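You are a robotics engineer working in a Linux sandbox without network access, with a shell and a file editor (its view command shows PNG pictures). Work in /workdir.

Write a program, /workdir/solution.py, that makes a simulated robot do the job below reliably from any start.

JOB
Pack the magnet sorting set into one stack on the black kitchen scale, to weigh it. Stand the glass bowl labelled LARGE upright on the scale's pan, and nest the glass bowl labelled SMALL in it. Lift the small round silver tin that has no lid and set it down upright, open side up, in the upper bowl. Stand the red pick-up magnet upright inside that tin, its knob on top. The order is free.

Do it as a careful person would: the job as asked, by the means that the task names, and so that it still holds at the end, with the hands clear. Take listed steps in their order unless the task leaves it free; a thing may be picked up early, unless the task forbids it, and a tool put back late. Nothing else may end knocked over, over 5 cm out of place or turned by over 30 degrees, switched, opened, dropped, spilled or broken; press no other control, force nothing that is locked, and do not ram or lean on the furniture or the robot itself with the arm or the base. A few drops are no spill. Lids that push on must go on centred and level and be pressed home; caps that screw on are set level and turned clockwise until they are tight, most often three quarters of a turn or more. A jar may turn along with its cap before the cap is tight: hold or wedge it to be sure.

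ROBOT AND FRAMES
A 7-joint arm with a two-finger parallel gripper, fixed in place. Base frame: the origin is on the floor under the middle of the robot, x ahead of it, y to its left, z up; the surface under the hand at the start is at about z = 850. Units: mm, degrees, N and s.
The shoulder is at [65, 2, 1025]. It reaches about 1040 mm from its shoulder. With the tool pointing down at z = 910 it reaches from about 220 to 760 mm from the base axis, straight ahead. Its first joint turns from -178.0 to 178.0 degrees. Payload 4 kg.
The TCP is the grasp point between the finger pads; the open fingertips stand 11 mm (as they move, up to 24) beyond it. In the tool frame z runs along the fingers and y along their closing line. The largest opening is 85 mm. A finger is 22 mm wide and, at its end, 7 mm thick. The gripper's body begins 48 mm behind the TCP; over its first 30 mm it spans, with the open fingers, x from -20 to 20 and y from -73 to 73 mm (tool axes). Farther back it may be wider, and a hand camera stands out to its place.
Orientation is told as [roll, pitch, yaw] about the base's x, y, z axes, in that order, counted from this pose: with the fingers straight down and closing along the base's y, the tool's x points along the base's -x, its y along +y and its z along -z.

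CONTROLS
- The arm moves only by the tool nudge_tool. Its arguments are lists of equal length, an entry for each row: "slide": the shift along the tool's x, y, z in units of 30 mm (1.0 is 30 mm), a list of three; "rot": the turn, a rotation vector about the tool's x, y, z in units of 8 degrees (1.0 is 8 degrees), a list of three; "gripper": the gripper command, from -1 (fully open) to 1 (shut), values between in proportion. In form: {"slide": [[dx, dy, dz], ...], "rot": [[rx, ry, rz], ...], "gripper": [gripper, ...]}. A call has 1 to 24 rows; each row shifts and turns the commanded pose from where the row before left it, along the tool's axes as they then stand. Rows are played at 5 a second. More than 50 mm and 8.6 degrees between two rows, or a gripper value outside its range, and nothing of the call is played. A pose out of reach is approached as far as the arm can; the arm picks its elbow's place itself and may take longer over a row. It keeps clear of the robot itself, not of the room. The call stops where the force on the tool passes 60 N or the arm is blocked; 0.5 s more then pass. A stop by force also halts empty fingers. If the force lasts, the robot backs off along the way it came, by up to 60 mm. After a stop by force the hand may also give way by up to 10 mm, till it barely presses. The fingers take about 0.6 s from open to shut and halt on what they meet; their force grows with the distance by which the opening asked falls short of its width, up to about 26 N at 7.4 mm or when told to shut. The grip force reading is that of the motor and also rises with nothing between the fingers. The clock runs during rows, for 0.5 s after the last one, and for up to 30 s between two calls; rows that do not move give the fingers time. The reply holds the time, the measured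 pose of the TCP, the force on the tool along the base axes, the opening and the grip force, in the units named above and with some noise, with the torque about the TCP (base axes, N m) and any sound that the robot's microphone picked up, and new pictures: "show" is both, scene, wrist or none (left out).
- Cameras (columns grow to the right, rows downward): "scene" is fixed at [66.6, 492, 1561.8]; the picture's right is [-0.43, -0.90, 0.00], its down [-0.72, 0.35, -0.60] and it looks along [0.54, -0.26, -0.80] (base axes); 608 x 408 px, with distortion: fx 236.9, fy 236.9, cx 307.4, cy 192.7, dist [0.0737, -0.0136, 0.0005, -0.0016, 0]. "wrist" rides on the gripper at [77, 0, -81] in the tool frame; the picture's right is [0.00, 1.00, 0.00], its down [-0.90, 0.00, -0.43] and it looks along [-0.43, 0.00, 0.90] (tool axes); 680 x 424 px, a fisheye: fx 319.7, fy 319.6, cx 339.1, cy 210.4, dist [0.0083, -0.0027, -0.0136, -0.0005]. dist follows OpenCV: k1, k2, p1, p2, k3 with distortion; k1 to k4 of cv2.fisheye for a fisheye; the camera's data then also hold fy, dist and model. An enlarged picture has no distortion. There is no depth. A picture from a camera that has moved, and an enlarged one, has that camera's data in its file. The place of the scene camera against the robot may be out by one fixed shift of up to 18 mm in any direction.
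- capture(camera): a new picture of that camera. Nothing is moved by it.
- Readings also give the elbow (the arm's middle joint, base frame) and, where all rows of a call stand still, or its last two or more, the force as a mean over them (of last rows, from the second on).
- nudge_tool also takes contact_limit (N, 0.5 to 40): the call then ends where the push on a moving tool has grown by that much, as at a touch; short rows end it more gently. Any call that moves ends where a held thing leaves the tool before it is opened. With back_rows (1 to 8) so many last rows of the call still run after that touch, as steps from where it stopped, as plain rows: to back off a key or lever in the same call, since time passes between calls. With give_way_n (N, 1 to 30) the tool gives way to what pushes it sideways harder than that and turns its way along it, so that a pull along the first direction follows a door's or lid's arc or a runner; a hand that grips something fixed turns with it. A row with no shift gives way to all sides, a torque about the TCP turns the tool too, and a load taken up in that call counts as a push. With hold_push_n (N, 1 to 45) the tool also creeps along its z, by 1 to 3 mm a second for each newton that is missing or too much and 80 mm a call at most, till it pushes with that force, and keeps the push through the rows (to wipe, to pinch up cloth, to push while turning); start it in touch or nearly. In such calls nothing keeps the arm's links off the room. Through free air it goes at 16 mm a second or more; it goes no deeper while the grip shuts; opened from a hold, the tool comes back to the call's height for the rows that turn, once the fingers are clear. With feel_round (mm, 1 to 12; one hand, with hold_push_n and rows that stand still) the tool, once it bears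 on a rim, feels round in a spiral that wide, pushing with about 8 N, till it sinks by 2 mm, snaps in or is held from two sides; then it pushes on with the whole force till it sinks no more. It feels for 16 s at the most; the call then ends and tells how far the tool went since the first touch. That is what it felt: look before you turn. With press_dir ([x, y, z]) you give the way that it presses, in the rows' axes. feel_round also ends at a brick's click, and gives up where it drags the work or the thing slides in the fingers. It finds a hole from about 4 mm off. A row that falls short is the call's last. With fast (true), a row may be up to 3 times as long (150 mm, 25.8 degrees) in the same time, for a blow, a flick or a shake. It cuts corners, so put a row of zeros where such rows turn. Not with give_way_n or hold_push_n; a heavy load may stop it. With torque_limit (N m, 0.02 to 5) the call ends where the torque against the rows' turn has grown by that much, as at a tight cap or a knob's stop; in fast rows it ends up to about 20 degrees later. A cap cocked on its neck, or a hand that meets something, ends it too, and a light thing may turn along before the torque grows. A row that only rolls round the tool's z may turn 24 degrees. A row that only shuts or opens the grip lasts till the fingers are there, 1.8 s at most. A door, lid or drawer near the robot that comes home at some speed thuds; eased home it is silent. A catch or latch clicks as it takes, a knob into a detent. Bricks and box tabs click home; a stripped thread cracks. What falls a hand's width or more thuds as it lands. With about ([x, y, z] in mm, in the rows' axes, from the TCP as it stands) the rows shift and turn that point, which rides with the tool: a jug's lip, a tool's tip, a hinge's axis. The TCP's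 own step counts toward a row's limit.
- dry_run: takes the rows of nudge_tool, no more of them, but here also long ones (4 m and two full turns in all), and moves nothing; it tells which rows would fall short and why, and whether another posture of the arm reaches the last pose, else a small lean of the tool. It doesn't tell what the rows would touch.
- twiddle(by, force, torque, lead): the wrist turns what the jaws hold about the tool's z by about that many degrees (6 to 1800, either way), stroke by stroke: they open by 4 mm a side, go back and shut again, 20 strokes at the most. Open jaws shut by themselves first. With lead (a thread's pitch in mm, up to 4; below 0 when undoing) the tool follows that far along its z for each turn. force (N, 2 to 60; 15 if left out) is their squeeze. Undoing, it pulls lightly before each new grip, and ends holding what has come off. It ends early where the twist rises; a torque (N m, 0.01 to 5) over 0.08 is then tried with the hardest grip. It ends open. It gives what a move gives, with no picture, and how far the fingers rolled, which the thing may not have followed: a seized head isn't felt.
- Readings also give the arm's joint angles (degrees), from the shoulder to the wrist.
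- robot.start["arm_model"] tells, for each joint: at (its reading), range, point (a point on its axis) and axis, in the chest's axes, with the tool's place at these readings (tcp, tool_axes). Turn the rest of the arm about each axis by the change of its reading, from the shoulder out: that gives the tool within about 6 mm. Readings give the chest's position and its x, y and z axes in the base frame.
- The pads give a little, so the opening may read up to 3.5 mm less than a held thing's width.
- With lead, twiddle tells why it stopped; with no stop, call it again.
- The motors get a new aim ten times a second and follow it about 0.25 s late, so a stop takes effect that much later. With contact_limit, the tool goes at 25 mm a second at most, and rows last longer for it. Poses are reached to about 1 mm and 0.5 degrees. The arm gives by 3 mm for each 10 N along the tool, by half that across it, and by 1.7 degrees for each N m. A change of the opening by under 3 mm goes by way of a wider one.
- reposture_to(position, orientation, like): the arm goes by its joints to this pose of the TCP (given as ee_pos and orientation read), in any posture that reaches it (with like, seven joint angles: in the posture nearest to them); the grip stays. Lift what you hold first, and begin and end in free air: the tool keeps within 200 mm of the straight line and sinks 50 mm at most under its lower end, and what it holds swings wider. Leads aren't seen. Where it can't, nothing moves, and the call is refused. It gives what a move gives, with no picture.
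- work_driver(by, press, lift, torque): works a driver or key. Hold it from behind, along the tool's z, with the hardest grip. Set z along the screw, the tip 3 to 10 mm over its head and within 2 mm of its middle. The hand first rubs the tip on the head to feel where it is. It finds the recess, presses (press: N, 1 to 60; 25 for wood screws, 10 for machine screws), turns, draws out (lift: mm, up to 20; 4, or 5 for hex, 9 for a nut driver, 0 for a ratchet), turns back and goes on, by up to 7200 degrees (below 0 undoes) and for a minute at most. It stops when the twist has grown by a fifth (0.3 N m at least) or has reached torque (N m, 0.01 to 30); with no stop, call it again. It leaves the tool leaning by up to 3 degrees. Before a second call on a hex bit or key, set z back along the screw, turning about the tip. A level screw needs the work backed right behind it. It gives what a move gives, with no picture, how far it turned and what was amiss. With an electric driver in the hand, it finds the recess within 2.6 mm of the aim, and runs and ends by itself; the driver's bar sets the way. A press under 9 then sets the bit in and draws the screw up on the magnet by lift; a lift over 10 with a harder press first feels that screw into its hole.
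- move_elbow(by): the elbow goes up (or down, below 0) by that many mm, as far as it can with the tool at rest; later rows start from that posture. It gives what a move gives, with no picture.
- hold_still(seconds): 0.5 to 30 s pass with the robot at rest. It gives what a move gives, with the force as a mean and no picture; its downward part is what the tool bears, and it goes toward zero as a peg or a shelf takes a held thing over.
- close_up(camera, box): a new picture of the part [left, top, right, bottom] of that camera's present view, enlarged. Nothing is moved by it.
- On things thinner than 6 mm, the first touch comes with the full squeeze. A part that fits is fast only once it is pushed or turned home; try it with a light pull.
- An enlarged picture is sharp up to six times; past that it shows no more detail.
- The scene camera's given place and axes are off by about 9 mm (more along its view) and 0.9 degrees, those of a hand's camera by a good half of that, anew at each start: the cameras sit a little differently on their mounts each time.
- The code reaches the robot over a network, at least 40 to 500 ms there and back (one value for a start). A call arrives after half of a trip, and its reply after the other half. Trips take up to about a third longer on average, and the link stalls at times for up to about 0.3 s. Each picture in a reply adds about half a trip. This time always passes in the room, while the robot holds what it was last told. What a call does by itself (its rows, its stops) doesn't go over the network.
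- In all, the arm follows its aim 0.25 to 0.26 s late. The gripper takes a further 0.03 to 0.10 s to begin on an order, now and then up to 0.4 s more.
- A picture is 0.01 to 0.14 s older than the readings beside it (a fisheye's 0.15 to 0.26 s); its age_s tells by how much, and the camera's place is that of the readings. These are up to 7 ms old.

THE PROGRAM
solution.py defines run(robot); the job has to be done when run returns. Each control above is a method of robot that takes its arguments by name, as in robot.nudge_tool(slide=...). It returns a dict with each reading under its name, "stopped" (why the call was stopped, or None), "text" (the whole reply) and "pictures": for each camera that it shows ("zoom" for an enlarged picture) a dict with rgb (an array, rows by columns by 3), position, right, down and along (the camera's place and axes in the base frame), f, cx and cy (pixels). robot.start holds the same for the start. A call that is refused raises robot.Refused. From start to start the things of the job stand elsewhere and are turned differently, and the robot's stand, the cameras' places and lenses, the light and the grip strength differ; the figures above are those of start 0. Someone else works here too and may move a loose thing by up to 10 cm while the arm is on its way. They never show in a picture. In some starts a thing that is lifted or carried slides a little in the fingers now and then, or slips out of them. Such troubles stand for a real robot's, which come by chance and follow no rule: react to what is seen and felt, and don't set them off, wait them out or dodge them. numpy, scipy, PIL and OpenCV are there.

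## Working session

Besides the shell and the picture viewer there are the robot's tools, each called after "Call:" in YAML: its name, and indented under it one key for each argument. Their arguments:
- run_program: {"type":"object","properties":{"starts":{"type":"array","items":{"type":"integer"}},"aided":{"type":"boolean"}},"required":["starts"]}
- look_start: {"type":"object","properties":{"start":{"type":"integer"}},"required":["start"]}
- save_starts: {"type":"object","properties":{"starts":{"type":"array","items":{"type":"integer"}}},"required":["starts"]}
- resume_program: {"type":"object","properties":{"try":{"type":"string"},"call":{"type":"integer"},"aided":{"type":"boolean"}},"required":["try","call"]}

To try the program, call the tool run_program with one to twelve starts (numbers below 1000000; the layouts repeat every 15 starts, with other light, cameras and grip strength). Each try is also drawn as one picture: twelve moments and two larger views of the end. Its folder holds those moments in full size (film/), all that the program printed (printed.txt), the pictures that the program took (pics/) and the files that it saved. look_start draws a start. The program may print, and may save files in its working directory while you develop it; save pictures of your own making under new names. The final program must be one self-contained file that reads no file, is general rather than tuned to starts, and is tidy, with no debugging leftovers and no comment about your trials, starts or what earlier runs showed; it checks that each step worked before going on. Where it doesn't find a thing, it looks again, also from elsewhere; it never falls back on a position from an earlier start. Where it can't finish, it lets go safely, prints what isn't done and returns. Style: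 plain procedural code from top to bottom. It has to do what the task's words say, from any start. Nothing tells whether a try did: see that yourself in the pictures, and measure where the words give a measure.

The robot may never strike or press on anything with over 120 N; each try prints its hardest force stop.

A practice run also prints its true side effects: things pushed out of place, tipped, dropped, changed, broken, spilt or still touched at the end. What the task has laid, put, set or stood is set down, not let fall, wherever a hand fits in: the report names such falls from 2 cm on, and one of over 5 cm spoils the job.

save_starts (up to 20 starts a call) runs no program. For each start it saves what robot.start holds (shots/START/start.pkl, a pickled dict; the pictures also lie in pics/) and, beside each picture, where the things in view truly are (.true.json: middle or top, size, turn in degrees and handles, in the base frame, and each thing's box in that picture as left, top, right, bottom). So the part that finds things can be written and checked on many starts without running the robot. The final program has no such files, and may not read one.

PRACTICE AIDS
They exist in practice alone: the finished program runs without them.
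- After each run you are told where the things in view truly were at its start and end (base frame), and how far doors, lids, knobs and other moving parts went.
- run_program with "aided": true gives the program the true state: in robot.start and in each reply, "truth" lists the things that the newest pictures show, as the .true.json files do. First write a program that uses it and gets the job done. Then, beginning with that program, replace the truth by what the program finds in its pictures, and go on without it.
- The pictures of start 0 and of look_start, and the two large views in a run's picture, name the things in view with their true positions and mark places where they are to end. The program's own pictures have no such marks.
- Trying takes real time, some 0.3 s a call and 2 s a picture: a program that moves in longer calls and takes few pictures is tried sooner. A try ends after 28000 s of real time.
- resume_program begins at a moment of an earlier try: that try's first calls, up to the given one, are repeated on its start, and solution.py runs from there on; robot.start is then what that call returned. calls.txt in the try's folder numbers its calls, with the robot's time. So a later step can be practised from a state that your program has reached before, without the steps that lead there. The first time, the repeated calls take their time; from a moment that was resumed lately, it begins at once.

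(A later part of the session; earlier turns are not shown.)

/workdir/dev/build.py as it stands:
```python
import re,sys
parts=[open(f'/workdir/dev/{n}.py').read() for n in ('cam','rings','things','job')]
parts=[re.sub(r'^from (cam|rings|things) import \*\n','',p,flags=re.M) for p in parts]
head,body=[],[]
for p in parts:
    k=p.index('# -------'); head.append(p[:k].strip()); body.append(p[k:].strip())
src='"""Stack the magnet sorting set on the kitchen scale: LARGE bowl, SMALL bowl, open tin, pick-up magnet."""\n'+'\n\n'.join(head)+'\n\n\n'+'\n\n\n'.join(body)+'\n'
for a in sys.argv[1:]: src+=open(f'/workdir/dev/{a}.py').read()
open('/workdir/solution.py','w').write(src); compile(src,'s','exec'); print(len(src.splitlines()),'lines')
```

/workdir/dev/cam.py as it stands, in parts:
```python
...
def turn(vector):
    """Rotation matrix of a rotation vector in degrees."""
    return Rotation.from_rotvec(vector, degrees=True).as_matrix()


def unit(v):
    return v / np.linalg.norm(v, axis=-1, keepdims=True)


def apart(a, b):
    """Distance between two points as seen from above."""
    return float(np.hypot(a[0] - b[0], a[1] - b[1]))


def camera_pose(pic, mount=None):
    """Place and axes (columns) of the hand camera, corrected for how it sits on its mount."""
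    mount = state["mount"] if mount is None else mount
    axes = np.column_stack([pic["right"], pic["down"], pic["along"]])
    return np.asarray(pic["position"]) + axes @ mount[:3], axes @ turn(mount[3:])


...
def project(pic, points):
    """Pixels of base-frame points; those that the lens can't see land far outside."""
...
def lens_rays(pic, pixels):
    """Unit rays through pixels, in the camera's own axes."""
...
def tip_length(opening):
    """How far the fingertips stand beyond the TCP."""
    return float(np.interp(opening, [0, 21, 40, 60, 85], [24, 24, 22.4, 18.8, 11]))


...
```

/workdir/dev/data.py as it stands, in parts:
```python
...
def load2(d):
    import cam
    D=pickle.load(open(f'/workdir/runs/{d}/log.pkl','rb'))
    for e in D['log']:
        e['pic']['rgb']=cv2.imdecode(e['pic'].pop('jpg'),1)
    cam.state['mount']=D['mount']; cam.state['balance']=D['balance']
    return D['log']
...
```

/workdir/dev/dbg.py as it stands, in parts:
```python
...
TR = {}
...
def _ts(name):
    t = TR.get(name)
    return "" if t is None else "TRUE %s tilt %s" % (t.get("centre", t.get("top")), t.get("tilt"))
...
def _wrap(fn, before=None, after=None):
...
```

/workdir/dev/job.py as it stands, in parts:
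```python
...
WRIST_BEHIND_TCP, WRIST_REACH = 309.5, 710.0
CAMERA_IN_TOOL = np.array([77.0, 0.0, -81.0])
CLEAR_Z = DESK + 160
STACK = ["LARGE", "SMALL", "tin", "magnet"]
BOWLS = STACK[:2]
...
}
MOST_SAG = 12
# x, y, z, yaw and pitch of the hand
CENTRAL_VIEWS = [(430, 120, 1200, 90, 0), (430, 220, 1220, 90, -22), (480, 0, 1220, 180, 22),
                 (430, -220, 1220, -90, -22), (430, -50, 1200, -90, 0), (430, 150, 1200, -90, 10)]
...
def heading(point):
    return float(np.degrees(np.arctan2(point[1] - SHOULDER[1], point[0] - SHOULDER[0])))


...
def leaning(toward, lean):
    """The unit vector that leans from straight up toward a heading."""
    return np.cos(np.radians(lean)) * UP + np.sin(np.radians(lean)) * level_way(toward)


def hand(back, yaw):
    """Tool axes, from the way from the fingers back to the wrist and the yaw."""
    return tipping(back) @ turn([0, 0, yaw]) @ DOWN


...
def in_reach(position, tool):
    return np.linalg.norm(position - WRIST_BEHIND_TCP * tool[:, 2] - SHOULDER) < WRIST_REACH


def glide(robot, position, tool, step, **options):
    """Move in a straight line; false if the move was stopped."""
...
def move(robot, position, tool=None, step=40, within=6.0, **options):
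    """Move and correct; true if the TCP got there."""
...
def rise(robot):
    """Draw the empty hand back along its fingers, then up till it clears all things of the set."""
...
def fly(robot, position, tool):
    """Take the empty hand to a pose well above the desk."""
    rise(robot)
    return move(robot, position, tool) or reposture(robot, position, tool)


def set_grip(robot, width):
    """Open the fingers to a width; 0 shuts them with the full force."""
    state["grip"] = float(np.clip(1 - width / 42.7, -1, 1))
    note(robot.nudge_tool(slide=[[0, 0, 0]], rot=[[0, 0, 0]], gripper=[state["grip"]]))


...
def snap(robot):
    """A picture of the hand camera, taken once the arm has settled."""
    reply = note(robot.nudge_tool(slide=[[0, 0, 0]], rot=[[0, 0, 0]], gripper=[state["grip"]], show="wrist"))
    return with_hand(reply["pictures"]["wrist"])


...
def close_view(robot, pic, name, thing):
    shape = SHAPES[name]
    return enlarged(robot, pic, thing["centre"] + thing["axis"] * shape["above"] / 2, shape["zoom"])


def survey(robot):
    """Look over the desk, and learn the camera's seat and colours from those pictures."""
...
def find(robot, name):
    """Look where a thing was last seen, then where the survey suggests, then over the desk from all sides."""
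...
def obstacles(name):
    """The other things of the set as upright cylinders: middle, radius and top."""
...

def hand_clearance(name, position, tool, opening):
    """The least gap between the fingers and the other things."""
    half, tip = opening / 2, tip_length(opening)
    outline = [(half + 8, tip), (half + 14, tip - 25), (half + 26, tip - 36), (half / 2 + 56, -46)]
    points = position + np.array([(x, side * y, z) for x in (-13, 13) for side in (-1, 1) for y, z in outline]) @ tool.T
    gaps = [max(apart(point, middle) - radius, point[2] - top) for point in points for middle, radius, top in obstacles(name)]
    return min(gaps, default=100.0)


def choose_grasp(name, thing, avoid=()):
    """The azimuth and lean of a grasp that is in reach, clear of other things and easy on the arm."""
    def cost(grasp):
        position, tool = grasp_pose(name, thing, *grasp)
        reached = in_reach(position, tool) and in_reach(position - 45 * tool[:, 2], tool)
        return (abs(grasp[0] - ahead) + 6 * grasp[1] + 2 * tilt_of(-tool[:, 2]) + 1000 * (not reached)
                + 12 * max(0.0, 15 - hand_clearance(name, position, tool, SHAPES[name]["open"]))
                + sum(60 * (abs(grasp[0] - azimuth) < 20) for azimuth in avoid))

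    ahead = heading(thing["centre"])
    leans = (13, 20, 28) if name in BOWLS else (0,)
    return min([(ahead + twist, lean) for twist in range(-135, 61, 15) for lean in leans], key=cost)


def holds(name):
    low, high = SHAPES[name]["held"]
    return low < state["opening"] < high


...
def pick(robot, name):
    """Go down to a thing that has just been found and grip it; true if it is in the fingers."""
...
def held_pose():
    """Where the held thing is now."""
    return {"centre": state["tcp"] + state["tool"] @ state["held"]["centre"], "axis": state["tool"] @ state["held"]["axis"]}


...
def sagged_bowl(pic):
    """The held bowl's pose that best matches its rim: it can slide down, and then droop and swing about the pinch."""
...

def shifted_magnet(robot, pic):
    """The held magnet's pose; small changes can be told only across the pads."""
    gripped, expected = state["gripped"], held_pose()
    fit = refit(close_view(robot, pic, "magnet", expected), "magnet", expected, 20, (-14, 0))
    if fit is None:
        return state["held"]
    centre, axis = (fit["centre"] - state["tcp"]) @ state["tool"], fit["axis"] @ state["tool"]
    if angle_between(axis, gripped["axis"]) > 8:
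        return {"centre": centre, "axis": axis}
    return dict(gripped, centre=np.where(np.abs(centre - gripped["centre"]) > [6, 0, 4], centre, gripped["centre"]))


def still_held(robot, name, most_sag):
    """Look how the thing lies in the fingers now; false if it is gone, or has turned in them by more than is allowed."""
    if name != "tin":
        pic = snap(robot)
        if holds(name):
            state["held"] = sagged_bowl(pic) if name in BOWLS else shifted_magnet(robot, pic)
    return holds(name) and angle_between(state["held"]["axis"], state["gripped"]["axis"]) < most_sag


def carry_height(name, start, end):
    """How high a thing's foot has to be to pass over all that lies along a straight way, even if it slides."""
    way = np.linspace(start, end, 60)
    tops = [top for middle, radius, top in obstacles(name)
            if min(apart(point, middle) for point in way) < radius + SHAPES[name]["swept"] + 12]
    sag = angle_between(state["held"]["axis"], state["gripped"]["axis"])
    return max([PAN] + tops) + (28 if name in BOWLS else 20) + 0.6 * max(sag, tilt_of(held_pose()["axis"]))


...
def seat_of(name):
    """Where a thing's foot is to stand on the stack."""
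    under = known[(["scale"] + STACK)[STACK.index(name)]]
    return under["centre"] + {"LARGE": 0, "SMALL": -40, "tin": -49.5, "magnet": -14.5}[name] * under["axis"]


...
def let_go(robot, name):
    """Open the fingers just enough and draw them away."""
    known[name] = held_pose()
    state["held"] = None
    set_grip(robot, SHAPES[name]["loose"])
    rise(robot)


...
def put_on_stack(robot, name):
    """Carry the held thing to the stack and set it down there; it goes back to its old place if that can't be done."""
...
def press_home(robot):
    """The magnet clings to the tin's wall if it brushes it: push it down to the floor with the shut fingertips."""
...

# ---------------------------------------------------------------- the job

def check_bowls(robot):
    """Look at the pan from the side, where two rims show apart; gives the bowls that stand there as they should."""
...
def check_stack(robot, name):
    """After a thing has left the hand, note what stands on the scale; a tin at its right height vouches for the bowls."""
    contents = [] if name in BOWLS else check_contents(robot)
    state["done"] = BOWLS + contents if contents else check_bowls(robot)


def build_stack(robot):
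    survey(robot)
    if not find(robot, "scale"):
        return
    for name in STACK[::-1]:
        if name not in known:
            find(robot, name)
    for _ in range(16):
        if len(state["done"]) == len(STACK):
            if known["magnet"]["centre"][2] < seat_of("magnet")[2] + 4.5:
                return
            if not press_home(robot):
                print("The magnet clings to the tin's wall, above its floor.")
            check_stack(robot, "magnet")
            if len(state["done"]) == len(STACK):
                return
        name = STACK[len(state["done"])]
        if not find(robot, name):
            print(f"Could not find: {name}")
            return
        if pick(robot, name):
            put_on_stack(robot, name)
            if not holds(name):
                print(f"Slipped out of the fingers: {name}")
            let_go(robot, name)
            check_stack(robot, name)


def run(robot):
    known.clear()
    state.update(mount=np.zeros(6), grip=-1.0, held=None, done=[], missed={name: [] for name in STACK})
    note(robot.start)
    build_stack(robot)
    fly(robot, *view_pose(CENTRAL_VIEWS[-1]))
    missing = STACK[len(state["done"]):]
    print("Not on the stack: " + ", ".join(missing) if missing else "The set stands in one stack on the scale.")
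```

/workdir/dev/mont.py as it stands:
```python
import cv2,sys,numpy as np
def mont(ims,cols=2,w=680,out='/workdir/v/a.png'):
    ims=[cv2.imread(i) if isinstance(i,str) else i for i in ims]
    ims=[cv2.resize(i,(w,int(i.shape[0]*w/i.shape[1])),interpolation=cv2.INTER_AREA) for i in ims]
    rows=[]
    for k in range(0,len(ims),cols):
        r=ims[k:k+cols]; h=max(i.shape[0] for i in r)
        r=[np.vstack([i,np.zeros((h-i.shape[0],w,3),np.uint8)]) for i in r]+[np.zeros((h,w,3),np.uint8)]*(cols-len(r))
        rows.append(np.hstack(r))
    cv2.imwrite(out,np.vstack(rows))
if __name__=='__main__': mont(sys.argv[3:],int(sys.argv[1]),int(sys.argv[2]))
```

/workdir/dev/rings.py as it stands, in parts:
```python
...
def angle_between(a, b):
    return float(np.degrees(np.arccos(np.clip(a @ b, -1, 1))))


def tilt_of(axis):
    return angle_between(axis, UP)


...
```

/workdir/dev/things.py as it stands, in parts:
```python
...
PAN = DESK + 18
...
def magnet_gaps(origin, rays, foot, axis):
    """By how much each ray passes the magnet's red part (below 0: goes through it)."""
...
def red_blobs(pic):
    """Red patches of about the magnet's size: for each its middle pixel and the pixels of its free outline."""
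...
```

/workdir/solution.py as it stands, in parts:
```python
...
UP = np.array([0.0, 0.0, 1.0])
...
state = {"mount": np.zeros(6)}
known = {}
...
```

```bash
cd /workdir && for r in runs/018_start33 runs/019_start40; do echo "== $r"; tail -32 $r/out.txt | cut -c1-190; done
```

```text
== runs/018_start33
 204.0   refit -> #58 magnet None TRUE [341.0, 86.0, 872.0] tilt 0
 204.0  check_stack -> ['LARGE', 'SMALL', 'tin']
 204.0  find magnet
 208.1   rough_fits -> #60 magnet ['[340.6  83.5 868.9] tilt 1 q 0.96']
 208.1   refit -> #61 magnet [340.4  84.6 872.3] tilt 1 q 1.00 TRUE [341.0, 86.0, 872.0] tilt 0
 208.1  find -> (True, '[340.4  84.5 872.3] tilt 0 q 0.00', 'TRUE [341.0, 86.0, 872.0] tilt 0')
 208.1  pick magnet
 208.1   choose_grasp -> (0.0, 0)
 214.1   refit -> #63 magnet [339.9  85.3 873.7] tilt 2 q 1.00 TRUE [341.0, 86.0, 872.0] tilt 0
 219.2   refit -> #65 magnet [340.4  84.5 872. ] tilt 2 q 0.87 TRUE [341.0, 86.0, 872.0] tilt 0
 221.0  pick -> (True, 20.7)
 221.0  put_on_stack magnet
 223.6   refit -> #67 magnet [337.   87.8 914. ] tilt 4 q 0.79 TRUE [339.0, 86.0, 911.0] tilt 0
 223.6   still_held -> (True, '#67', '[337.9  85.2 911.3] tilt 0 q 0.00', 'sag 0', 'TRUE [339.0, 86.0, 911.0] tilt 0')
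 228.2   refit -> #69 magnet [362.1 313.5 910.6] tilt 4 q 0.92 TRUE [361.0, 315.0, 911.0] tilt 1
 228.2   still_held -> (True, '#69', '[362.  315.6 911.1] tilt 0 q 0.00', 'sag 0', 'TRUE [361.0, 315.0, 911.0] tilt 1')
 232.0   refit -> #71 magnet [364.2 311.1 976.5] tilt 6 q 0.95 TRUE [361.0, 315.0, 981.0] tilt 1
 232.0   still_held -> (True, '#71', '[362.  316.  976.6] tilt 0 q 0.00', 'sag 0', 'TRUE [361.0, 315.0, 981.0] tilt 1')
 235.2   refit -> #73 magnet None TRUE [366.0, 410.0, 985.0] tilt 0
 235.2   still_held -> (True, '#73', '[366.9 411.6 980.3] tilt 0 q 0.00', 'sag 0', 'TRUE [366.0, 410.0, 985.0] tilt 0')
 235.2   carry -> (True, array([ 366.7,  409.6, 1013.4]), 20.4)
 236.8   refit -> #75 tin [367.5 412.9 896.8] tilt 0 q 0.96 TRUE [368.0, 414.0, 896.0] tilt 0
 236.8   base_unmoved -> True
 243.5   refit -> #77 magnet None TRUE [366.0, 412.0, 944.0] tilt 0
 243.5   still_held -> (True, '#77', '[367.8 412.9 939.3] tilt 0 q 0.00', 'sag 0', 'TRUE [366.0, 412.0, 944.0] tilt 0')
 249.3   stopped: stopped in row 18: the force on the tool changed by as much  [367.3, 411.0, 942.0] [-0.4, 0.4, 1.1] w 20.4
 249.3   lower -> -5.0 seat [367.5 412.9 891.6]
 252.8  check_stack 
 256.0   refit -> #79 tin [368.1 412.7 897. ] tilt 3 q 0.80 TRUE [368.0, 414.0, 896.0] tilt 0
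 256.0   refit -> #79 magnet [364.5 411.9 917.9] tilt 2 q 1.00 TRUE [366.0, 412.0, 914.0] tilt 0
 256.0  check_stack -> ['LARGE', 'SMALL', 'tin', 'magnet']
 259.3  END LARGE TRUE [368.0, 413.0, 896.0] tilt 0 SMALL TRUE [368.0, 413.0, 910.0] tilt 0 tin TRUE [368.0, 414.0, 896.0] tilt 0 magnet TRUE [366.0, 412.0, 914.0] tilt 0
== runs/019_start40
 219.3   stopped: stopped in row 15: the force on the tool changed by as much  [420.4, 411.8, 922.7] [0.0, 0.2, 0.6] w 40.2
 219.3   lower -> 0.1 seat [420.6 412.9 892.6]
 223.1  check_stack 
 226.6   refit -> #59 tin [418.9 410.7 901.6] tilt 3 q 1.00 TRUE [419.0, 412.0, 901.0] tilt 3
 226.6   refit -> #59 magnet None TRUE [427.0, 300.0, 872.0] tilt 0
 226.6  check_stack -> ['LARGE', 'SMALL', 'tin']
 226.6  find magnet
 231.4   rough_fits -> #61 magnet ['[427.7 297.8 868.3] tilt 2 q 0.93']
 231.4   refit -> #62 magnet [426.7 298.8 872.2] tilt 1 q 1.00 TRUE [427.0, 300.0, 872.0] tilt 0
 231.4  find -> (True, '[426.7 298.7 872.2] tilt 0 q 0.00', 'TRUE [427.0, 300.0, 872.0] tilt 0')
 231.4  pick magnet
 231.4   choose_grasp -> (0.0, 0)
 237.8   refit -> #64 magnet [425.9 299.7 874.2] tilt 3 q 0.90 TRUE [427.0, 300.0, 872.0] tilt 0
 244.4   refit -> #66 magnet [426.4 299.3 872.4] tilt 5 q 0.77 TRUE [427.0, 300.0, 872.0] tilt 0
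 246.9  pick -> (True, 20.5)
 246.9  put_on_stack magnet
 251.3   refit -> #68 magnet [424.9 298.  982.8] tilt 3 q 0.87 TRUE [425.0, 299.0, 983.0] tilt 1
 251.3   still_held -> (True, '#68', '[425.3 298.1 982.9] tilt 1 q 0.00', 'sag 0', 'TRUE [425.0, 299.0, 983.0] tilt 1')
 255.3   refit -> #70 magnet [418.  412.5 984.7] tilt 2 q 0.90 TRUE [419.0, 414.0, 985.0] tilt 1
 255.3   still_held -> (True, '#70', '[418.9 412.1 988.4] tilt 0 q 0.00', 'sag 0', 'TRUE [419.0, 414.0, 985.0] tilt 1')
 255.3   carry -> (True, array([ 418.9,  412.9, 1017.2]), 20.5)
 257.1   refit -> #72 tin [418.8 411.2 901.6] tilt 0 q 0.74 TRUE [419.0, 412.0, 901.0] tilt 3
 257.1   base_unmoved -> True
 262.6   refit -> #74 magnet [417.8 412.4 941.2] tilt 3 q 0.90 TRUE [419.0, 413.0, 940.0] tilt 1
 262.6   still_held -> (True, '#74', '[419.  411.7 944.3] tilt 0 q 0.00', 'sag 0', 'TRUE [419.0, 413.0, 940.0] tilt 1')
 270.2   stopped: stopped in row 13: the force on the tool changed by as much  [418.7, 411.8, 951.5] [-0.2, 0.5, 0.6] w 20.5
 270.2   lower -> 4.0 seat [418.8 411.2 896.4]
 273.9  check_stack 
 277.5   refit -> #76 tin [420.1 410.8 901.5] tilt 6 q 0.83 TRUE [420.0, 412.0, 901.0] tilt 2
 277.5   refit -> #76 magnet [417.5 412.2 921.8] tilt 2 q 1.00 TRUE [418.0, 412.0, 919.0] tilt 1
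 277.5  check_stack -> ['LARGE', 'SMALL', 'tin', 'magnet']
 280.8  END LARGE TRUE [419.0, 412.0, 896.0] tilt 0 SMALL TRUE [419.0, 411.0, 915.0] tilt 2 tin TRUE [420.0, 412.0, 901.0] tilt 2 magnet TRUE [418.0, 412.0, 919.0] tilt 1
```

```bash
cd /workdir && cat dev/data.py dev/show.py; grep -h "TEXT" runs/018_* /dev/null 2>/dev/null -r --include=out.txt -c; grep -c TEXT runs/019_*/out.txt
```

```text
import pickle, numpy as np, cv2, glob
from mont import mont
def load(d): return pickle.load(open(f'/workdir/runs/{d}/log.pkl','rb'))
def bgr(p): return p['rgb'][:,:,::-1].copy()
def T(e,n):
    m=dict(large='glass bowl',small='glass bowl',tin='silver disc tin',mag='pick-up magnet',pan='kitchen scale pan')[n]
    l=[t for t in e['truth'] if t['name']==m]
    t=l[1] if n=='small' else l[0]
    return np.array(t.get('centre',t.get('top')))
def load(d):
    L=pickle.load(open(f'/workdir/runs/{d}/log.pkl','rb'))
    for e in L:
        for k in ('pic','zoom'):
            if k in e: e[k].update(tcp=e['p'],tool=e['R'],opening=e['w'])
    return L
np.set_printoptions(precision=2,suppress=True,linewidth=160)
def load2(d):
    import cam
    D=pickle.load(open(f'/workdir/runs/{d}/log.pkl','rb'))
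    for e in D['log']:
        e['pic']['rgb']=cv2.imdecode(e['pic'].pop('jpg'),1)
    cam.state['mount']=D['mount']; cam.state['balance']=D['balance']
    return D['log']
def draw_ring(im,pic,c,axis,r,col=(0,255,0)):
    import rings
    for p in rings.project(pic,c+r*rings.spokes(axis,48)): cv2.circle(im,tuple(p.astype(int).tolist()),1,col,-1)
from data import *
import sys
L=load2(sys.argv[1]); cols,w=int(sys.argv[2]),int(sys.argv[3]); ims=[]
for n in sys.argv[4:]:
    im=bgr(L[int(n)]['pic']); cv2.putText(im,n,(5,30),0,1,(0,255,0),2); ims.append(im)
mont(ims,cols,w)
0
0
0
0
0
33
0
0
runs/019_start38/out.txt:0
runs/019_start39/out.txt:0
runs/019_start40/out.txt:0
runs/019_start41/out.txt:0
runs/019_start42/out.txt:0
runs/019_start43/out.txt:0
runs/019_start44/out.txt:0
```

```bash
cd /workdir && python3 - <<'E'
import re,glob
for f in sorted(glob.glob('runs/01[89]_*/out.txt')):
    L=open(f).read().splitlines()
    t=[l for l in L if 'refit' in l and ' tin ' in l][-1]; m=[l for l in L if 'refit' in l and ' magnet ' in l][-1]
    g=lambda l:[float(x) for x in re.findall(r'-?\d+\.?\d*',l.split('#')[1])]
    a,b=g(t),g(m)
    if len(b)>8: print(f[5:16],'seen foot-seat %.1f'%(b[3]-22.3-(a[3]+9.3-14.5)),'true diff',b[8]-a[8],'tin q',a[5],'tilt',a[4],'mag q',b[5],'tilt',b[4],'true off %.1f'%((b[6]-a[6])**2+(b[7]-a[7])**2)**.5, 'seen off %.1f'%((b[1]-a[1])**2+(b[2]-a[2])**2)**.5, 'None:',sum('magnet None' in l for l in L)-1)
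E
cd dev && python3 show.py 018_start33 3 420 69 71 73 75 77 79
```

```text
018_start30 seen foot-seat 3.1 true diff 18.0 tin q 0.81 tilt 2.0 mag q 0.99 tilt 1.0 true off 1.0 seen off 2.3 None: 0
018_start31 seen foot-seat 3.5 true diff 17.0 tin q 0.81 tilt 2.0 mag q 0.99 tilt 3.0 true off 1.0 seen off 1.9 None: 0
018_start32 seen foot-seat 3.0 true diff 17.0 tin q 0.81 tilt 2.0 mag q 0.96 tilt 1.0 true off 1.4 seen off 3.0 None: 0
018_start33 seen foot-seat 3.8 true diff 18.0 tin q 0.8 tilt 3.0 mag q 1.0 tilt 2.0 true off 2.8 seen off 3.7 None: 2
018_start34 seen foot-seat 3.3 true diff 18.0 tin q 0.8 tilt 2.0 mag q 0.98 tilt 1.0 true off 2.2 seen off 3.1 None: 0
018_start35 seen foot-seat -54.0 true diff -40.0 tin q 1.0 tilt 1.0 mag q 0.99 tilt 92.0 true off 198.9 seen off 197.9 None: 1
018_start36 seen foot-seat 3.1 true diff 17.0 tin q 0.81 tilt 2.0 mag q 0.99 tilt 2.0 true off 1.0 seen off 1.7 None: 0
018_start37 seen foot-seat 2.1 true diff 18.0 tin q 0.82 tilt 2.0 mag q 0.98 tilt 1.0 true off 2.0 seen off 2.4 None: 0
019_start38 seen foot-seat 3.3 true diff 17.0 tin q 0.79 tilt 1.0 mag q 1.0 tilt 1.0 true off 1.0 seen off 1.2 None: 0
019_start39 seen foot-seat 2.5 true diff 18.0 tin q 0.79 tilt 2.0 mag q 1.0 tilt 1.0 true off 1.0 seen off 1.5 None: 0
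019_start40 seen foot-seat 3.2 true diff 18.0 tin q 0.83 tilt 6.0 mag q 1.0 tilt 2.0 true off 2.0 seen off 3.0 None: 0
019_start41 seen foot-seat 3.1 true diff 17.0 tin q 0.8 tilt 2.0 mag q 0.99 tilt 2.0 true off 0.0 seen off 1.4 None: 0
019_start42 seen foot-seat 3.2 true diff 18.0 tin q 0.81 tilt 2.0 mag q 0.95 tilt 1.0 true off 3.2 seen off 3.2 None: 0
019_start43 seen foot-seat 2.7 true diff 18.0 tin q 0.8 tilt 2.0 mag q 0.97 tilt 1.0 true off 0.0 seen off 1.0 None: 0
019_start44 seen foot-seat 3.4 true diff 18.0 tin q 0.78 tilt 2.0 mag q 0.99 tilt 3.0 true off 1.0 seen off 0.9 None: 0
```

View /workdir/v/a.png

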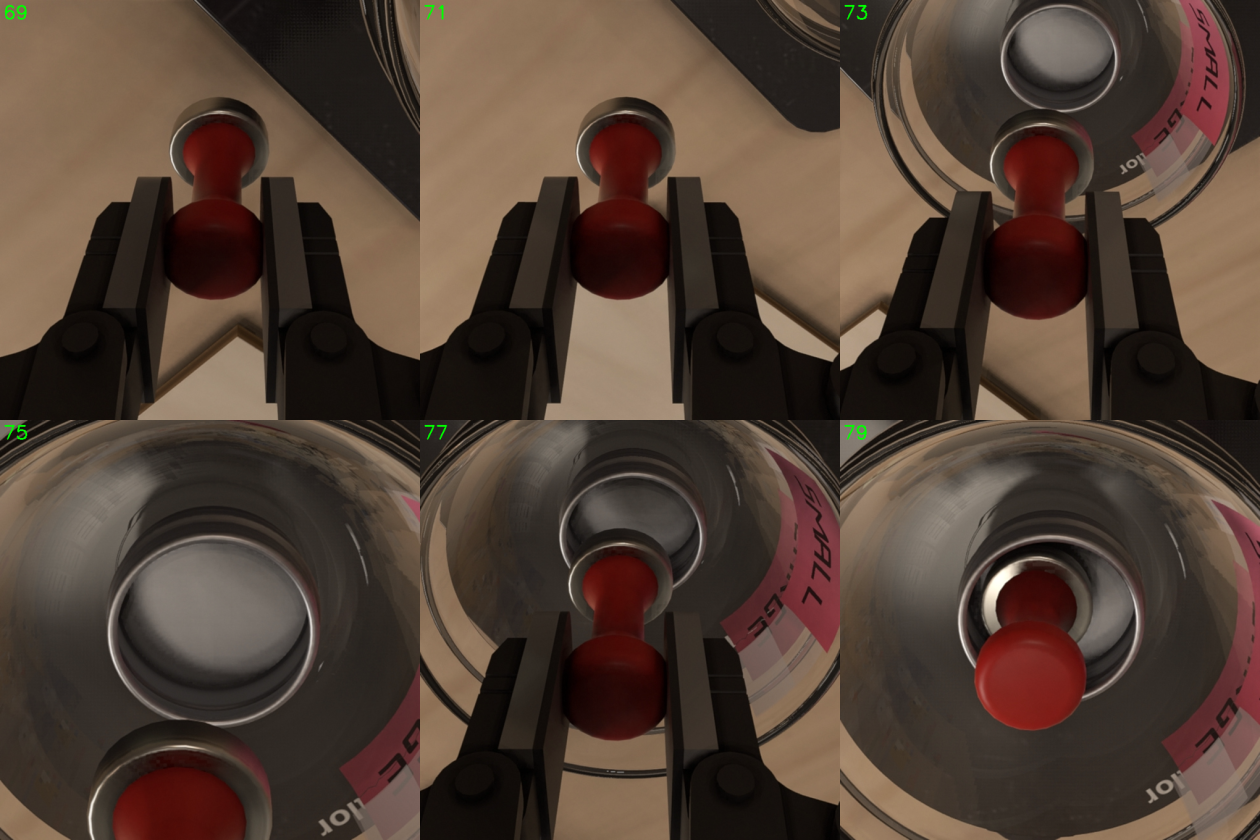

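```bash
cd /workdir/dev && cat > t27.py <<'E'
from data import *
import job
from job import *
import sys
def TT(e,n): return [t for t in e['truth'] if t['name']==n][0]
def foot_shift(pic, thing, top=20):
    """least-squares shift (tool y, tool z) of the lower part"""
    middle = project(pic, thing["centre"] + 28 * thing["axis"])
    blobs = sorted(red_blobs(pic), key=lambda blob: np.linalg.norm(blob[0] - middle))[:1]
    if not blobs: return None
    outline=blobs[0][1]
    return outline
for d in sorted(glob.glob('/workdir/runs/01[389]_*')):
    d=d.split('/')[-1]; L=load2(d); 
    for i,e in enumerate(L):
        if e['kind']=='zoom' and 'shifted_magnet' in e['by']:
            p=e['pic']; t=TT(e,'pick-up magnet'); c=np.array(t['centre'])
            true=(c-p['tcp'])@p['tool']
            h=e['held']; bel=h['centre']+22.3*h['axis']
            print(d,i,'true',true,'tilt',t['tilt'],'believed-true',bel-true)
E
python3 t27.py | awk '{print}' | cut -c1-110
```

```text
018_start30 64 true [ 0.36  0.06 29.7 ] tilt 0 believed-true [-0.3  -0.06 -1.14]
018_start30 66 true [-0.27  0.34 29.2 ] tilt 1 believed-true [ 0.33  0.71 -0.64]
018_start30 68 true [-0.29 -0.02 28.9 ] tilt 1 believed-true [ 0.34  0.88 -0.34]
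018_start30 70 true [-0.19 -0.6  29.2 ] tilt 0 believed-true [ 0.24  1.6  -0.64]
018_start30 74 true [-0.28  0.25 29.5 ] tilt 0 believed-true [ 0.33  0.55 -0.94]
018_start31 64 true [-1.   0.5 29.5] tilt 0 believed-true [ 0.54 -0.5  -0.78]
018_start31 66 true [-1.09 -1.01 28.  ] tilt 3 believed-true [0.63 1.14 0.72]
018_start31 68 true [-1.08 -1.2  27.79] tilt 3 believed-true [0.62 1.43 0.92]
018_start31 70 true [-0.82 -1.11 28.21] tilt 4 believed-true [ 0.35 -1.39  0.51]
018_start31 74 true [-1.14 -1.62 28.59] tilt 4 believed-true [ 0.67 -0.83  0.12]
018_start32 65 true [ 0.05  0.15 29.3 ] tilt 0 believed-true [-0.45 -0.15  0.27]
018_start32 67 true [ 0.08 -0.26 29.4 ] tilt 0 believed-true [-0.48 -0.07  0.17]
018_start32 69 true [-0.36 -0.35 29.2 ] tilt 0 believed-true [-0.05  0.25  0.36]
018_start32 71 true [-0.93 -0.12 28.71] tilt 1 believed-true [ 0.52 -0.05  0.86]
018_start32 75 true [-0.3   0.37 29.5 ] tilt 0 believed-true [-0.11 -0.75  0.07]
018_start33 67 true [ 1.4  -0.16 28.89] tilt 0 believed-true [-0.41  0.16 -0.31]
018_start33 69 true [ 1.32 -0.06 28.7 ] tilt 1 believed-true [-0.33 -1.39 -0.13]
018_start33 71 true [ 1.03  0.22 28.7 ] tilt 1 believed-true [-0.04  0.83 -0.12]
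018_start33 73 true [ 0.75 -0.09 28.4 ] tilt 0 believed-true [0.24 1.79 4.67]
018_start33 77 true [ 1.85 -0.1  28.39] tilt 0 believed-true [-0.86  1.79  4.68]
018_start34 64 true [ 0.22  0.81 30.3 ] tilt 0 believed-true [-0.47 -0.81 -0.39]
018_start34 66 true [ 0.4  -0.01 30.5 ] tilt 1 believed-true [-0.65 -0.8  -0.6 ]
018_start34 68 true [ 0.66  0.48 30.3 ] tilt 1 believed-true [-0.91 -1.58 -0.4 ]
018_start34 70 true [ 0.21 -0.13 30.6 ] tilt 1 believed-true [-0.45 -0.5  -0.7 ]
018_start34 74 true [-0.24  0.12 30.5 ] tilt 1 believed-true [-0.01 -0.55 -0.6 ]
018_start35 71 true [ 1.3   0.42 28.99] tilt 1 believed-true [-1.45 -0.42 -0.1 ]
018_start36 64 true [ 0.42 -1.1  30.  ] tilt 1 believed-true [-1.27  1.1  -0.62]
018_start36 66 true [ 0.94 -0.67 30.6 ] tilt 1 believed-true [-1.79  0.95 -1.22]
018_start36 68 true [ 0.8  -0.57 29.7 ] tilt 1 believed-true [-1.65  0.81 -0.32]
018_start36 70 true [ 0.5  -0.41 30.  ] tilt 1 believed-true [-1.35 -0.76 -0.62]
018_start36 74 true [-0.   -0.35 30.2 ] tilt 1 believed-true [-0.85  0.94 -0.82]
018_start37 64 true [ 2.74 -0.53 29.98] tilt 0 believed-true [-1.75  0.53 -1.32]
018_start37 66 true [ 3.04 -0.76 29.1 ] tilt 0 believed-true [-2.05 -0.6  -0.44]
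018_start37 68 true [ 3.11 -0.69 29.9 ] tilt 0 believed-true [-2.12 -0.9  -1.24]
018_start37 70 true [ 3.08 -0.23 29.8 ] tilt 1 believed-true [-2.09 -1.3  -1.14]
018_start37 74 true [ 2.99 -0.1  29.9 ] tilt 1 believed-true [-2.   -1.37 -1.24]
019_start38 86 true [ 0.13  0.21 29.  ] tilt 1 believed-true [-0.44 -0.21  0.1 ]
019_start38 88 true [ 0.28  0.46 29.3 ] tilt 0 believed-true [-0.59 -0.82 -0.2 ]
019_start38 90 true [ 0.05 -0.03 29.6 ] tilt 0 believed-true [-0.36 -0.78 -0.5 ]
019_start38 92 true [ 0.53 -0.16 29.1 ] tilt 0 believed-true [-0.83 -0.33  0.  ]
019_start38 96 true [ 0.28  0.44 29.5 ] tilt 0 believed-true [-0.58 -1.25 -0.4 ]
019_start39 64 true [ 1.4   0.31 29.2 ] tilt 0 believed-true [-1.37 -0.31 -0.16]
019_start39 66 true [ 1.8  -0.12 29.9 ] tilt 0 believed-true [-1.77  0.3  -0.86]
019_start39 68 true [ 1.56  0.21 29.7 ] tilt 0 believed-true [-1.53 -0.14 -0.66]
019_start39 70 true [ 1.76 -0.62 29.09] tilt 0 believed-true [-1.73  0.43 -0.05]
019_start39 74 true [ 1.75  0.23 29.61] tilt 1 believed-true [-1.72 -0.39 -0.57]
019_start40 68 true [ 0.49  0.05 33.01] tilt 1 believed-true [-0.9  -0.05 -4.24]
019_start40 70 true [ 0.76  0.84 32.2 ] tilt 1 believed-true [-1.17 -1.18  0.95]
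019_start40 74 true [ 0.43  0.44 33.1 ] tilt 1 believed-true [-0.84 -1.11 -4.33]
019_start41 64 true [-0.86  0.34 29.2 ] tilt 0 believed-true [ 0.71 -0.34 -1.07]
019_start41 66 true [-0.35  0.35 28.4 ] tilt 1 believed-true [ 0.2  -0.76 -0.27]
019_start41 68 true [-0.52 -0.3  28.2 ] tilt 1 believed-true [ 0.37 -0.   -0.07]
019_start41 70 true [-1.07  0.23 29.  ] tilt 0 believed-true [ 0.92 -0.74 -0.87]
019_start41 74 true [-1.13  0.38 28.9 ] tilt 1 believed-true [ 0.98 -1.02 -0.77]
019_start42 70 true [ 1.45  0.07 28.71] tilt 0 believed-true [-1.47 -0.07  0.58]
019_start42 72 true [ 1.11 -0.09 28.89] tilt 1 believed-true [-1.13 -0.55  0.4 ]
019_start42 74 true [ 1.54  1.86 27.79] tilt 4 believed-true [-1.55 -2.71  1.5 ]
019_start42 76 true [ 1.3   1.56 27.91] tilt 5 believed-true [-1.31  0.77  1.38]
019_start42 80 true [ 2.06  1.51 27.7 ] tilt 5 believed-true [-2.08  0.89  1.59]
019_start43 71 true [-0.19 -0.06 29.3 ] tilt 0 believed-true [-0.71  0.06 -0.79]
019_start43 73 true [-0.63  0.05 29.5 ] tilt 0 believed-true [-0.27 -0.75 -0.99]
019_start43 75 true [-0.63  0.05 29.6 ] tilt 0 believed-true [-0.27 -0.91 -1.09]
019_start43 77 true [-0.07  0.08 29.5 ] tilt 0 believed-true [-0.83 -0.86 -0.99]
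019_start43 81 true [-0.8   0.17 29.5 ] tilt 0 believed-true [-0.1  -0.67 -0.99]
019_start44 65 true [ 0.07 -0.22 30.4 ] tilt 1 believed-true [-0.21  0.22 -1.2 ]
019_start44 67 true [-0.72 -0.85 29.8 ] tilt 4 believed-true [ 0.59  1.72 -0.6 ]
019_start44 69 true [-0.49 -1.04 29.8 ] tilt 4 believed-true [ 0.35 -0.32 -0.6 ]
019_start44 71 true [-0.35 -0.67 29.91] tilt 4 believed-true [ 0.22 -0.42 -0.7 ]
019_start44 75 true [-0.04 -1.71 29.81] tilt 4 believed-true [-0.1   0.5  -0.61]
```

```bash
cd /workdir/dev && cat > t28.py <<'E'
from data import *
import job
from job import *
import sys,time
def TT(e,n): return [t for t in e['truth'] if t['name']==n][0]
def rocked(pic, gripped, top):
    origin, axes = camera_pose(pic)
    origin = (origin - pic["tcp"]) @ pic["tool"]
    blobs = red_blobs(pic)
    if not blobs: return None
    outline=np.concatenate([o for _,o in blobs])
    rays = lens_rays(pic, outline) @ axes.T @ pic["tool"]
    knob = gripped["centre"] + 39 * gripped["axis"]
    sep=unit(np.cross([0,1,0], knob-gripped['axis']*(39-top)-origin))
    sep*=np.sign(sep@(gripped['centre']-origin))
    sel=(rays@sep>0)&(magnet_gaps(origin,rays,gripped['centre'],gripped['axis'])<12)
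    rays=rays[sel]
    best=(-1,)
    for rock in np.arange(-8,8.1,0.5):
        axis=turn([rock,0,0])@gripped['axis']
        for slide in np.arange(-3,12.1,1):
            foot=knob-39*axis+[0,0,slide]
            g=magnet_gaps(origin,rays,foot,axis)
            s=np.mean(1/(1+(g/0.5)**2))
            if s>best[0]: best=(s,rock,slide,foot,axis,len(rays))
    return best
E=[]
for d in sorted(glob.glob('/workdir/runs/01[89]_*')):
    d=d.split('/')[-1]; L=load2(d); g=None
    for i,e in enumerate(L):
        if e['kind']=='zoom' and 'shifted_magnet' in e['by']:
            p=e['pic']; t=TT(e,'pick-up magnet'); c=np.array(t['centre'])
            true=(c-p['tcp'])@p['tool']
            g=g or e['held']
            b=rocked(p,g,20)
            err=b[3]+22.3*b[4]-true; E.append(err)
            print(d,i,'tilt',t['tilt'],'s %.2f rock %.1f slide %.0f n %d'%(b[0],b[1],b[2],b[5]),'err',err)
print(np.mean(E,0),np.std(E,0))
E
python3 t28.py | cut -c1-110
```

```text
018_start30 64 tilt 0 s 0.62 rock -1.5 slide 2 n 45 err [-0.3   0.37  0.85]
018_start30 66 tilt 1 s 0.68 rock -1.5 slide 2 n 44 err [0.33 0.1  1.35]
018_start30 68 tilt 1 s 0.66 rock -1.5 slide 2 n 46 err [0.34 0.46 1.65]
018_start30 70 tilt 0 s 0.73 rock -1.5 slide 2 n 47 err [0.24 1.03 1.35]
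018_start30 74 tilt 0 s 0.71 rock -1.5 slide 2 n 46 err [0.33 0.18 1.05]
018_start31 64 tilt 0 s 0.76 rock 0.0 slide 2 n 46 err [ 0.54 -0.5   1.22]
018_start31 66 tilt 3 s 0.74 rock 3.5 slide 0 n 45 err [ 0.63 -0.01  0.69]
018_start31 68 tilt 3 s 0.72 rock 4.0 slide 1 n 64 err [0.62 0.03 1.88]
018_start31 70 tilt 4 s 0.68 rock 4.5 slide 1 n 39 err [ 0.35 -0.2   1.46]
018_start31 74 tilt 4 s 0.73 rock 4.0 slide 0 n 39 err [0.67 0.46 0.08]
018_start32 65 tilt 0 s 0.75 rock 0.5 slide 1 n 57 err [-0.45 -0.3   1.27]
018_start32 67 tilt 0 s 0.73 rock 0.0 slide 1 n 46 err [-0.48  0.26  1.17]
018_start32 69 tilt 0 s 0.71 rock 0.0 slide 1 n 45 err [-0.05  0.35  1.36]
018_start32 71 tilt 1 s 0.74 rock 0.5 slide 1 n 48 err [ 0.52 -0.03  1.86]
018_start32 75 tilt 0 s 0.74 rock 0.0 slide 2 n 45 err [-0.11 -0.37  2.07]
018_start33 67 tilt 0 s 0.66 rock 3.0 slide 0 n 77 err [-0.41 -0.71 -0.33]
018_start33 69 tilt 1 s 0.68 rock 3.5 slide 4 n 131 err [-0.33 -0.96  3.84]
018_start33 71 tilt 1 s 0.71 rock 2.5 slide 1 n 64 err [-0.04 -0.95  0.86]
018_start33 73 tilt 0 s 0.66 rock 2.5 slide 1 n 43 err [ 0.24 -0.63  1.16]
018_start33 77 tilt 0 s 0.68 rock 3.0 slide 1 n 66 err [-0.86 -0.77  1.17]
018_start34 64 tilt 0 s 0.70 rock 1.5 slide 2 n 55 err [-0.47 -1.25  1.6 ]
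018_start34 66 tilt 1 s 0.71 rock 1.5 slide 2 n 62 err [-0.65 -0.42  1.4 ]
018_start34 68 tilt 1 s 0.73 rock 1.0 slide 2 n 43 err [-0.91 -0.77  1.6 ]
018_start34 70 tilt 1 s 0.73 rock 1.0 slide 2 n 47 err [-0.45 -0.16  1.3 ]
018_start34 74 tilt 1 s 0.72 rock 1.5 slide 2 n 46 err [-0.01 -0.55  1.4 ]
018_start35 71 tilt 1 s 0.59 rock -4.5 slide 7 n 43 err [-1.45  0.89  6.85]
018_start36 64 tilt 1 s 0.76 rock -1.0 slide 2 n 67 err [-1.27  1.39  1.38]
018_start36 66 tilt 1 s 0.65 rock -1.0 slide 2 n 60 err [-1.79  0.96  0.78]
018_start36 68 tilt 1 s 0.66 rock -1.5 slide 2 n 43 err [-1.65  1.01  1.67]
018_start36 70 tilt 1 s 0.70 rock -1.0 slide 2 n 43 err [-1.35  0.7   1.38]
018_start36 74 tilt 1 s 0.64 rock -1.5 slide 2 n 48 err [-0.85  0.79  1.17]
018_start37 64 tilt 0 s 0.74 rock 2.0 slide 3 n 42 err [-1.75 -0.05  1.67]
018_start37 66 tilt 0 s 0.62 rock 2.5 slide 3 n 42 err [-2.05  0.03  2.54]
018_start37 68 tilt 0 s 0.67 rock 2.5 slide 3 n 43 err [-2.12 -0.03  1.74]
018_start37 70 tilt 1 s 0.65 rock 2.5 slide 3 n 47 err [-2.09 -0.5   1.85]
018_start37 74 tilt 1 s 0.67 rock 2.5 slide 3 n 42 err [-2.   -0.63  1.75]
019_start38 86 tilt 1 s 0.91 rock 0.5 slide 1 n 41 err [-0.44 -0.35  1.1 ]
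019_start38 88 tilt 0 s 0.83 rock 1.5 slide 1 n 40 err [-0.59 -0.9   0.8 ]
019_start38 90 tilt 0 s 0.87 rock 1.0 slide 1 n 40 err [-0.36 -0.27  0.5 ]
019_start38 92 tilt 0 s 0.72 rock 1.5 slide 2 n 50 err [-0.83 -0.28  2.  ]
019_start38 96 tilt 0 s 0.83 rock 1.0 slide 2 n 54 err [-0.58 -0.73  1.6 ]
019_start39 64 tilt 0 s 0.76 rock -0.5 slide 2 n 44 err [-1.37 -0.16  1.84]
019_start39 66 tilt 0 s 0.73 rock -0.5 slide 1 n 47 err [-1.77  0.27  0.14]
019_start39 68 tilt 0 s 0.76 rock 0.0 slide 1 n 40 err [-1.53 -0.21  0.34]
019_start39 70 tilt 0 s 0.72 rock 0.0 slide 1 n 49 err [-1.73  0.62  0.95]
019_start39 74 tilt 1 s 0.73 rock -0.5 slide 2 n 49 err [-1.72 -0.09  1.43]
019_start40 68 tilt 1 s 0.72 rock 1.0 slide 6 n 46 err [-0.9  -0.34  1.76]
019_start40 70 tilt 1 s 0.74 rock 1.5 slide 6 n 46 err [-1.17 -1.28  2.56]
019_start40 74 tilt 1 s 0.73 rock 1.0 slide 6 n 47 err [-0.84 -0.73  1.67]
019_start41 64 tilt 0 s 0.68 rock 0.5 slide 2 n 45 err [ 0.71 -0.49  0.93]
019_start41 66 tilt 1 s 0.71 rock 0.0 slide 2 n 44 err [ 0.2  -0.35  1.73]
019_start41 68 tilt 1 s 0.69 rock 0.0 slide 2 n 46 err [0.37 0.3  1.93]
019_start41 70 tilt 0 s 0.69 rock 0.5 slide 3 n 44 err [ 0.92 -0.37  2.13]
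019_start41 74 tilt 1 s 0.69 rock -0.5 slide 2 n 41 err [ 0.98 -0.24  1.23]
019_start42 70 tilt 0 s 0.80 rock 1.0 slide 1 n 57 err [-1.47 -0.36  1.58]
019_start42 72 tilt 1 s 0.64 rock 1.0 slide 2 n 41 err [-1.13 -0.2   2.39]
019_start42 74 tilt 4 s 0.67 rock -3.0 slide 1 n 36 err [-1.55 -0.99  2.48]
019_start42 76 tilt 5 s 0.69 rock -3.0 slide 1 n 41 err [-1.31 -0.68  2.36]
019_start42 80 tilt 5 s 0.72 rock -3.5 slide 2 n 44 err [-2.08 -0.49  3.56]
019_start43 71 tilt 0 s 0.64 rock 0.0 slide 4 n 38 err [-0.71  0.06  3.21]
019_start43 73 tilt 0 s 0.65 rock 1.5 slide 1 n 71 err [-0.27 -0.49  0.  ]
019_start43 75 tilt 0 s 0.69 rock 1.5 slide 1 n 52 err [-0.27 -0.49 -0.1 ]
019_start43 77 tilt 0 s 0.72 rock 1.0 slide 1 n 42 err [-0.83 -0.37  0.  ]
019_start43 81 tilt 0 s 0.72 rock 2.0 slide 1 n 40 err [-0.1  -0.75 -0.  ]
019_start44 65 tilt 1 s 0.66 rock -1.5 slide 2 n 42 err [-0.21  0.66  0.8 ]
019_start44 67 tilt 4 s 0.78 rock 1.5 slide 1 n 48 err [0.59 0.42 0.4 ]
019_start44 69 tilt 4 s 0.72 rock 1.0 slide 2 n 50 err [0.35 0.75 1.4 ]
019_start44 71 tilt 4 s 0.71 rock 1.5 slide 2 n 41 err [0.22 0.23 1.29]
019_start44 75 tilt 4 s 0.71 rock 1.5 slide 1 n 49 err [-0.1   1.28  0.38]
[-0.56 -0.11  1.46] [0.86 0.6  1.04]
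```

```bash
cd /workdir/dev && cp job.py job_v3.py && python3 - <<'E'
s=open('job.py').read()
def rep(a,b,cnt=1):
    global s
    assert s.count(a)==cnt,(a,s.count(a))
    s=s.replace(a,b)
def between(a,b,new):
    global s
    i=s.index(a); j=s.index(b,i)
    s=s[:i]+new+s[j:]

between('def shifted_magnet','def still_held','''def shifted_magnet(pic):
    """The held magnet's pose that best matches the outline of its stem: it can slide down, and rock between the pads."""
    gripped = state["gripped"]
    origin, axes = camera_pose(pic)
    origin = (origin - pic["tcp"]) @ pic["tool"]
    outlines = [outline for _, outline in red_blobs(pic)]
    rays = lens_rays(pic, np.concatenate(outlines + [np.zeros((0, 2))])) @ axes.T @ pic["tool"]
    below_knob = np.cross(gripped["centre"] + 20 * gripped["axis"] - origin, [0, -1, 0])
    rays = rays[(rays @ below_knob > 0) & (magnet_gaps(origin, rays, gripped["centre"], gripped["axis"]) < 12)]
    if len(rays) < 20:
        return state["held"]
    knob = gripped["centre"] + KNOB_HEIGHT * gripped["axis"]
    leans = [turn([rock, 0, 0]) @ gripped["axis"] for rock in np.arange(-8, 8.1, 0.5)]
    poses = [(knob - KNOB_HEIGHT * axis + [0, 0, slide], axis) for axis in leans for slide in range(-3, 13)]
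    scores = [np.mean(1 / (1 + 4 * magnet_gaps(origin, rays, *pose) ** 2)) for pose in poses]
    return dict(gripped, centre=poses[np.argmax(scores)][0]) if max(scores) > 0.45 else state["held"]


''')
between('def still_held','def carry_height','''def still_held(robot, name, most_sag):
    """Look how the thing lies in the fingers now; false if it is gone, or has turned in them by more than is allowed."""
    if name != "tin":
        pic = snap(robot)
        if holds(name):
            state["held"] = sagged_bowl(pic) if name in BOWLS else shifted_magnet(close_view(robot, pic, name, held_pose()))
    return holds(name) and angle_between(state["held"]["axis"], state["gripped"]["axis"]) < most_sag


''')

# clearance with camera
between('def hand_clearance','def choose_grasp','''def hand_clearance(name, position, tool, opening):
    """The least gap between the hand and the other things."""
    half, tip = opening / 2, tip_length(opening)
    outline = [(half + 8, tip), (half + 14, tip - 25), (half + 26, tip - 36), (half / 2 + 56, -46)]
    fingers = [(x, side * y, z) for x in (-13, 13) for side in (-1, 1) for y, z in outline]
    housing = [(x, y, z) for x in (-40, 40, 100) for y in (-35, 0, 35) for z in (-60, -110, -170)]
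    points = position + np.array(fingers + housing) @ tool.T
    gaps = [max(apart(point, middle) - radius, point[2] - top) for point in points for middle, radius, top in obstacles(name)]
    return min(gaps, default=100.0)


''')
rep('CAMERA_IN_TOOL = np.array([77.0, 0.0, -81.0])\n','')
rep('MOST_SAG = 12\n','MOST_SAG = 12\nKNOB_HEIGHT, KNOB_RADIUS = 39.0, 10.4\n')

rep('''# ---------------------------------------------------------------- the job
''','''# ---------------------------------------------------------------- righting a fallen magnet

def knob_grasp(knob, lean, side):
    """The hand on the lying magnet's knob, leaning toward that end, with the camera at that end (side 1) or the other."""
    toward = np.degrees(np.arctan2(*known["magnet"]["axis"][1::-1]))
    yaw = heading(knob) + np.clip((toward + 90 * (1 + side) - heading(knob)) % 360, 15, 345)
    tool = hand(leaning(yaw + 180, lean), yaw)
    return knob - tool @ [0.15 * lean, 0, tip_length(2 * KNOB_RADIUS) - 8], tool


def touch_down(robot, position, tool):
    """Come straight down to about a pose, till the hand or what it holds touches."""
    if move(robot, position + 50 * UP, tool, step=20) and move(robot, position + 18 * UP, tool, 10, 1.5, contact_limit=4):
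        return not glide(robot, position - 20 * UP, tool, 2, contact_limit=3)
    return False


def right_magnet(robot):
    """Grip the fallen magnet at a slant, turn the hand till it is upright, and stand it on the desk again.

    Where there is no room for the slant, it is gripped from above and laid out for another go.
    """
    knob = known["magnet"]["centre"] + KNOB_HEIGHT * known["magnet"]["axis"]
    place = state["stood"] if state["stood"] is not None else knob - KNOB_RADIUS * UP
    grasps = [(lean, side, *knob_grasp(knob, lean, side)) for lean, side in ((25, 1), (0, 1), (0, -1))]
    lean, side, position, tool = max(grasps, key=lambda grasp: min(room_for(*grasp[2:]), 5))
    set_grip(robot, 38)
    if not (fly(robot, position + 90 * UP, tool) and touch_down(robot, position, tool)):
        return
    move(robot, state["tcp"] + 3.5 * UP, tool, within=1.0)
    set_grip(robot, 0)
    in_hand = (knob - position) @ tool
    if holds("magnet") and move(robot, np.r_[state["tcp"][:2], CLEAR_Z], step=15):
        ways = heading(place) + np.array([-110, 110])
        tools = [hand(leaning(way, 90 - lean), way) if lean else hand(UP, way) for way in ways]
        poses = [(place + (KNOB_HEIGHT if lean else KNOB_RADIUS) * UP - tool @ in_hand, tool) for tool in tools]
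        position, tool = max(poses, key=lambda pose: room_for(*pose))
        if move(robot, np.r_[position[:2], CLEAR_Z], tool, step=20):
            touch_down(robot, position, tool)
    set_grip(robot, 38)
    known["magnet"] = {"centre": state["tcp"] + state["tool"] @ in_hand, "axis": UP}
    rise(robot)


def room_for(position, tool):
    return hand_clearance("magnet", position, tool, 38) if in_reach(position + 50 * UP, tool) else -100.0


# ---------------------------------------------------------------- the job
''')
between('def build_stack','def run(','''def locate_set(robot):
    """Find the scale and each thing of the set, so that the hand can keep clear of them; true if the scale is found."""
    survey(robot)
    if not find(robot, "scale"):
        return False
    for name in STACK[::-1]:
        if name not in known:
            find(robot, name)
    return True


def build_stack(robot):
    for _ in range(16):
        if len(state["done"]) == len(STACK):
            if known["magnet"]["centre"][2] < seat_of("magnet")[2] + 6.5:
                return
            if not press_home(robot):
                print("The magnet clings to the tin's wall, above its floor.")
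            check_stack(robot, "magnet")
            if len(state["done"]) == len(STACK):
                return
        name = STACK[len(state["done"])]
        if not find(robot, name):
            print(f"Could not find: {name}")
            return
        if name == "magnet" and tilt_of(known[name]["axis"]) > 45:
            right_magnet(robot)
        elif pick(robot, name):
            if name == "magnet" and known[name]["centre"][2] < PAN + 6:
                state["stood"] = known[name]["centre"]
            put_on_stack(robot, name)
            if not holds(name):
                print(f"Slipped out of the fingers: {name}")
            let_go(robot, name)
            check_stack(robot, name)


''')
rep('held=None, done=[],','held=None, stood=None, done=[],')
rep('''    build_stack(robot)
    fly''','''    if locate_set(robot):
        build_stack(robot)
    fly''')
open('job.py','w').write(s)
E
cat > exp2.py <<'E'


# ======== experiment: the stack stands but for the magnet
_locate = locate_set
def locate_set(robot):
    rise(robot)
    survey(robot)
    known["scale"] = {"centre": np.array(TR["scale"]["top"], float), "axis": UP}
    state["done"] = check_bowls(robot)
    check_stack(robot, "tin")
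    state["stood"] = np.array([363.0, 170.0, 850.0])
    return True
for _f in ("right_magnet", "touch_down", "room_for"): _wrap(_f, lambda *a: "", lambda r, *a: (r, state["tcp"], state["opening"], _ts("magnet")))
E
python3 build.py dbg exp2
```

```text
1357 lines
```

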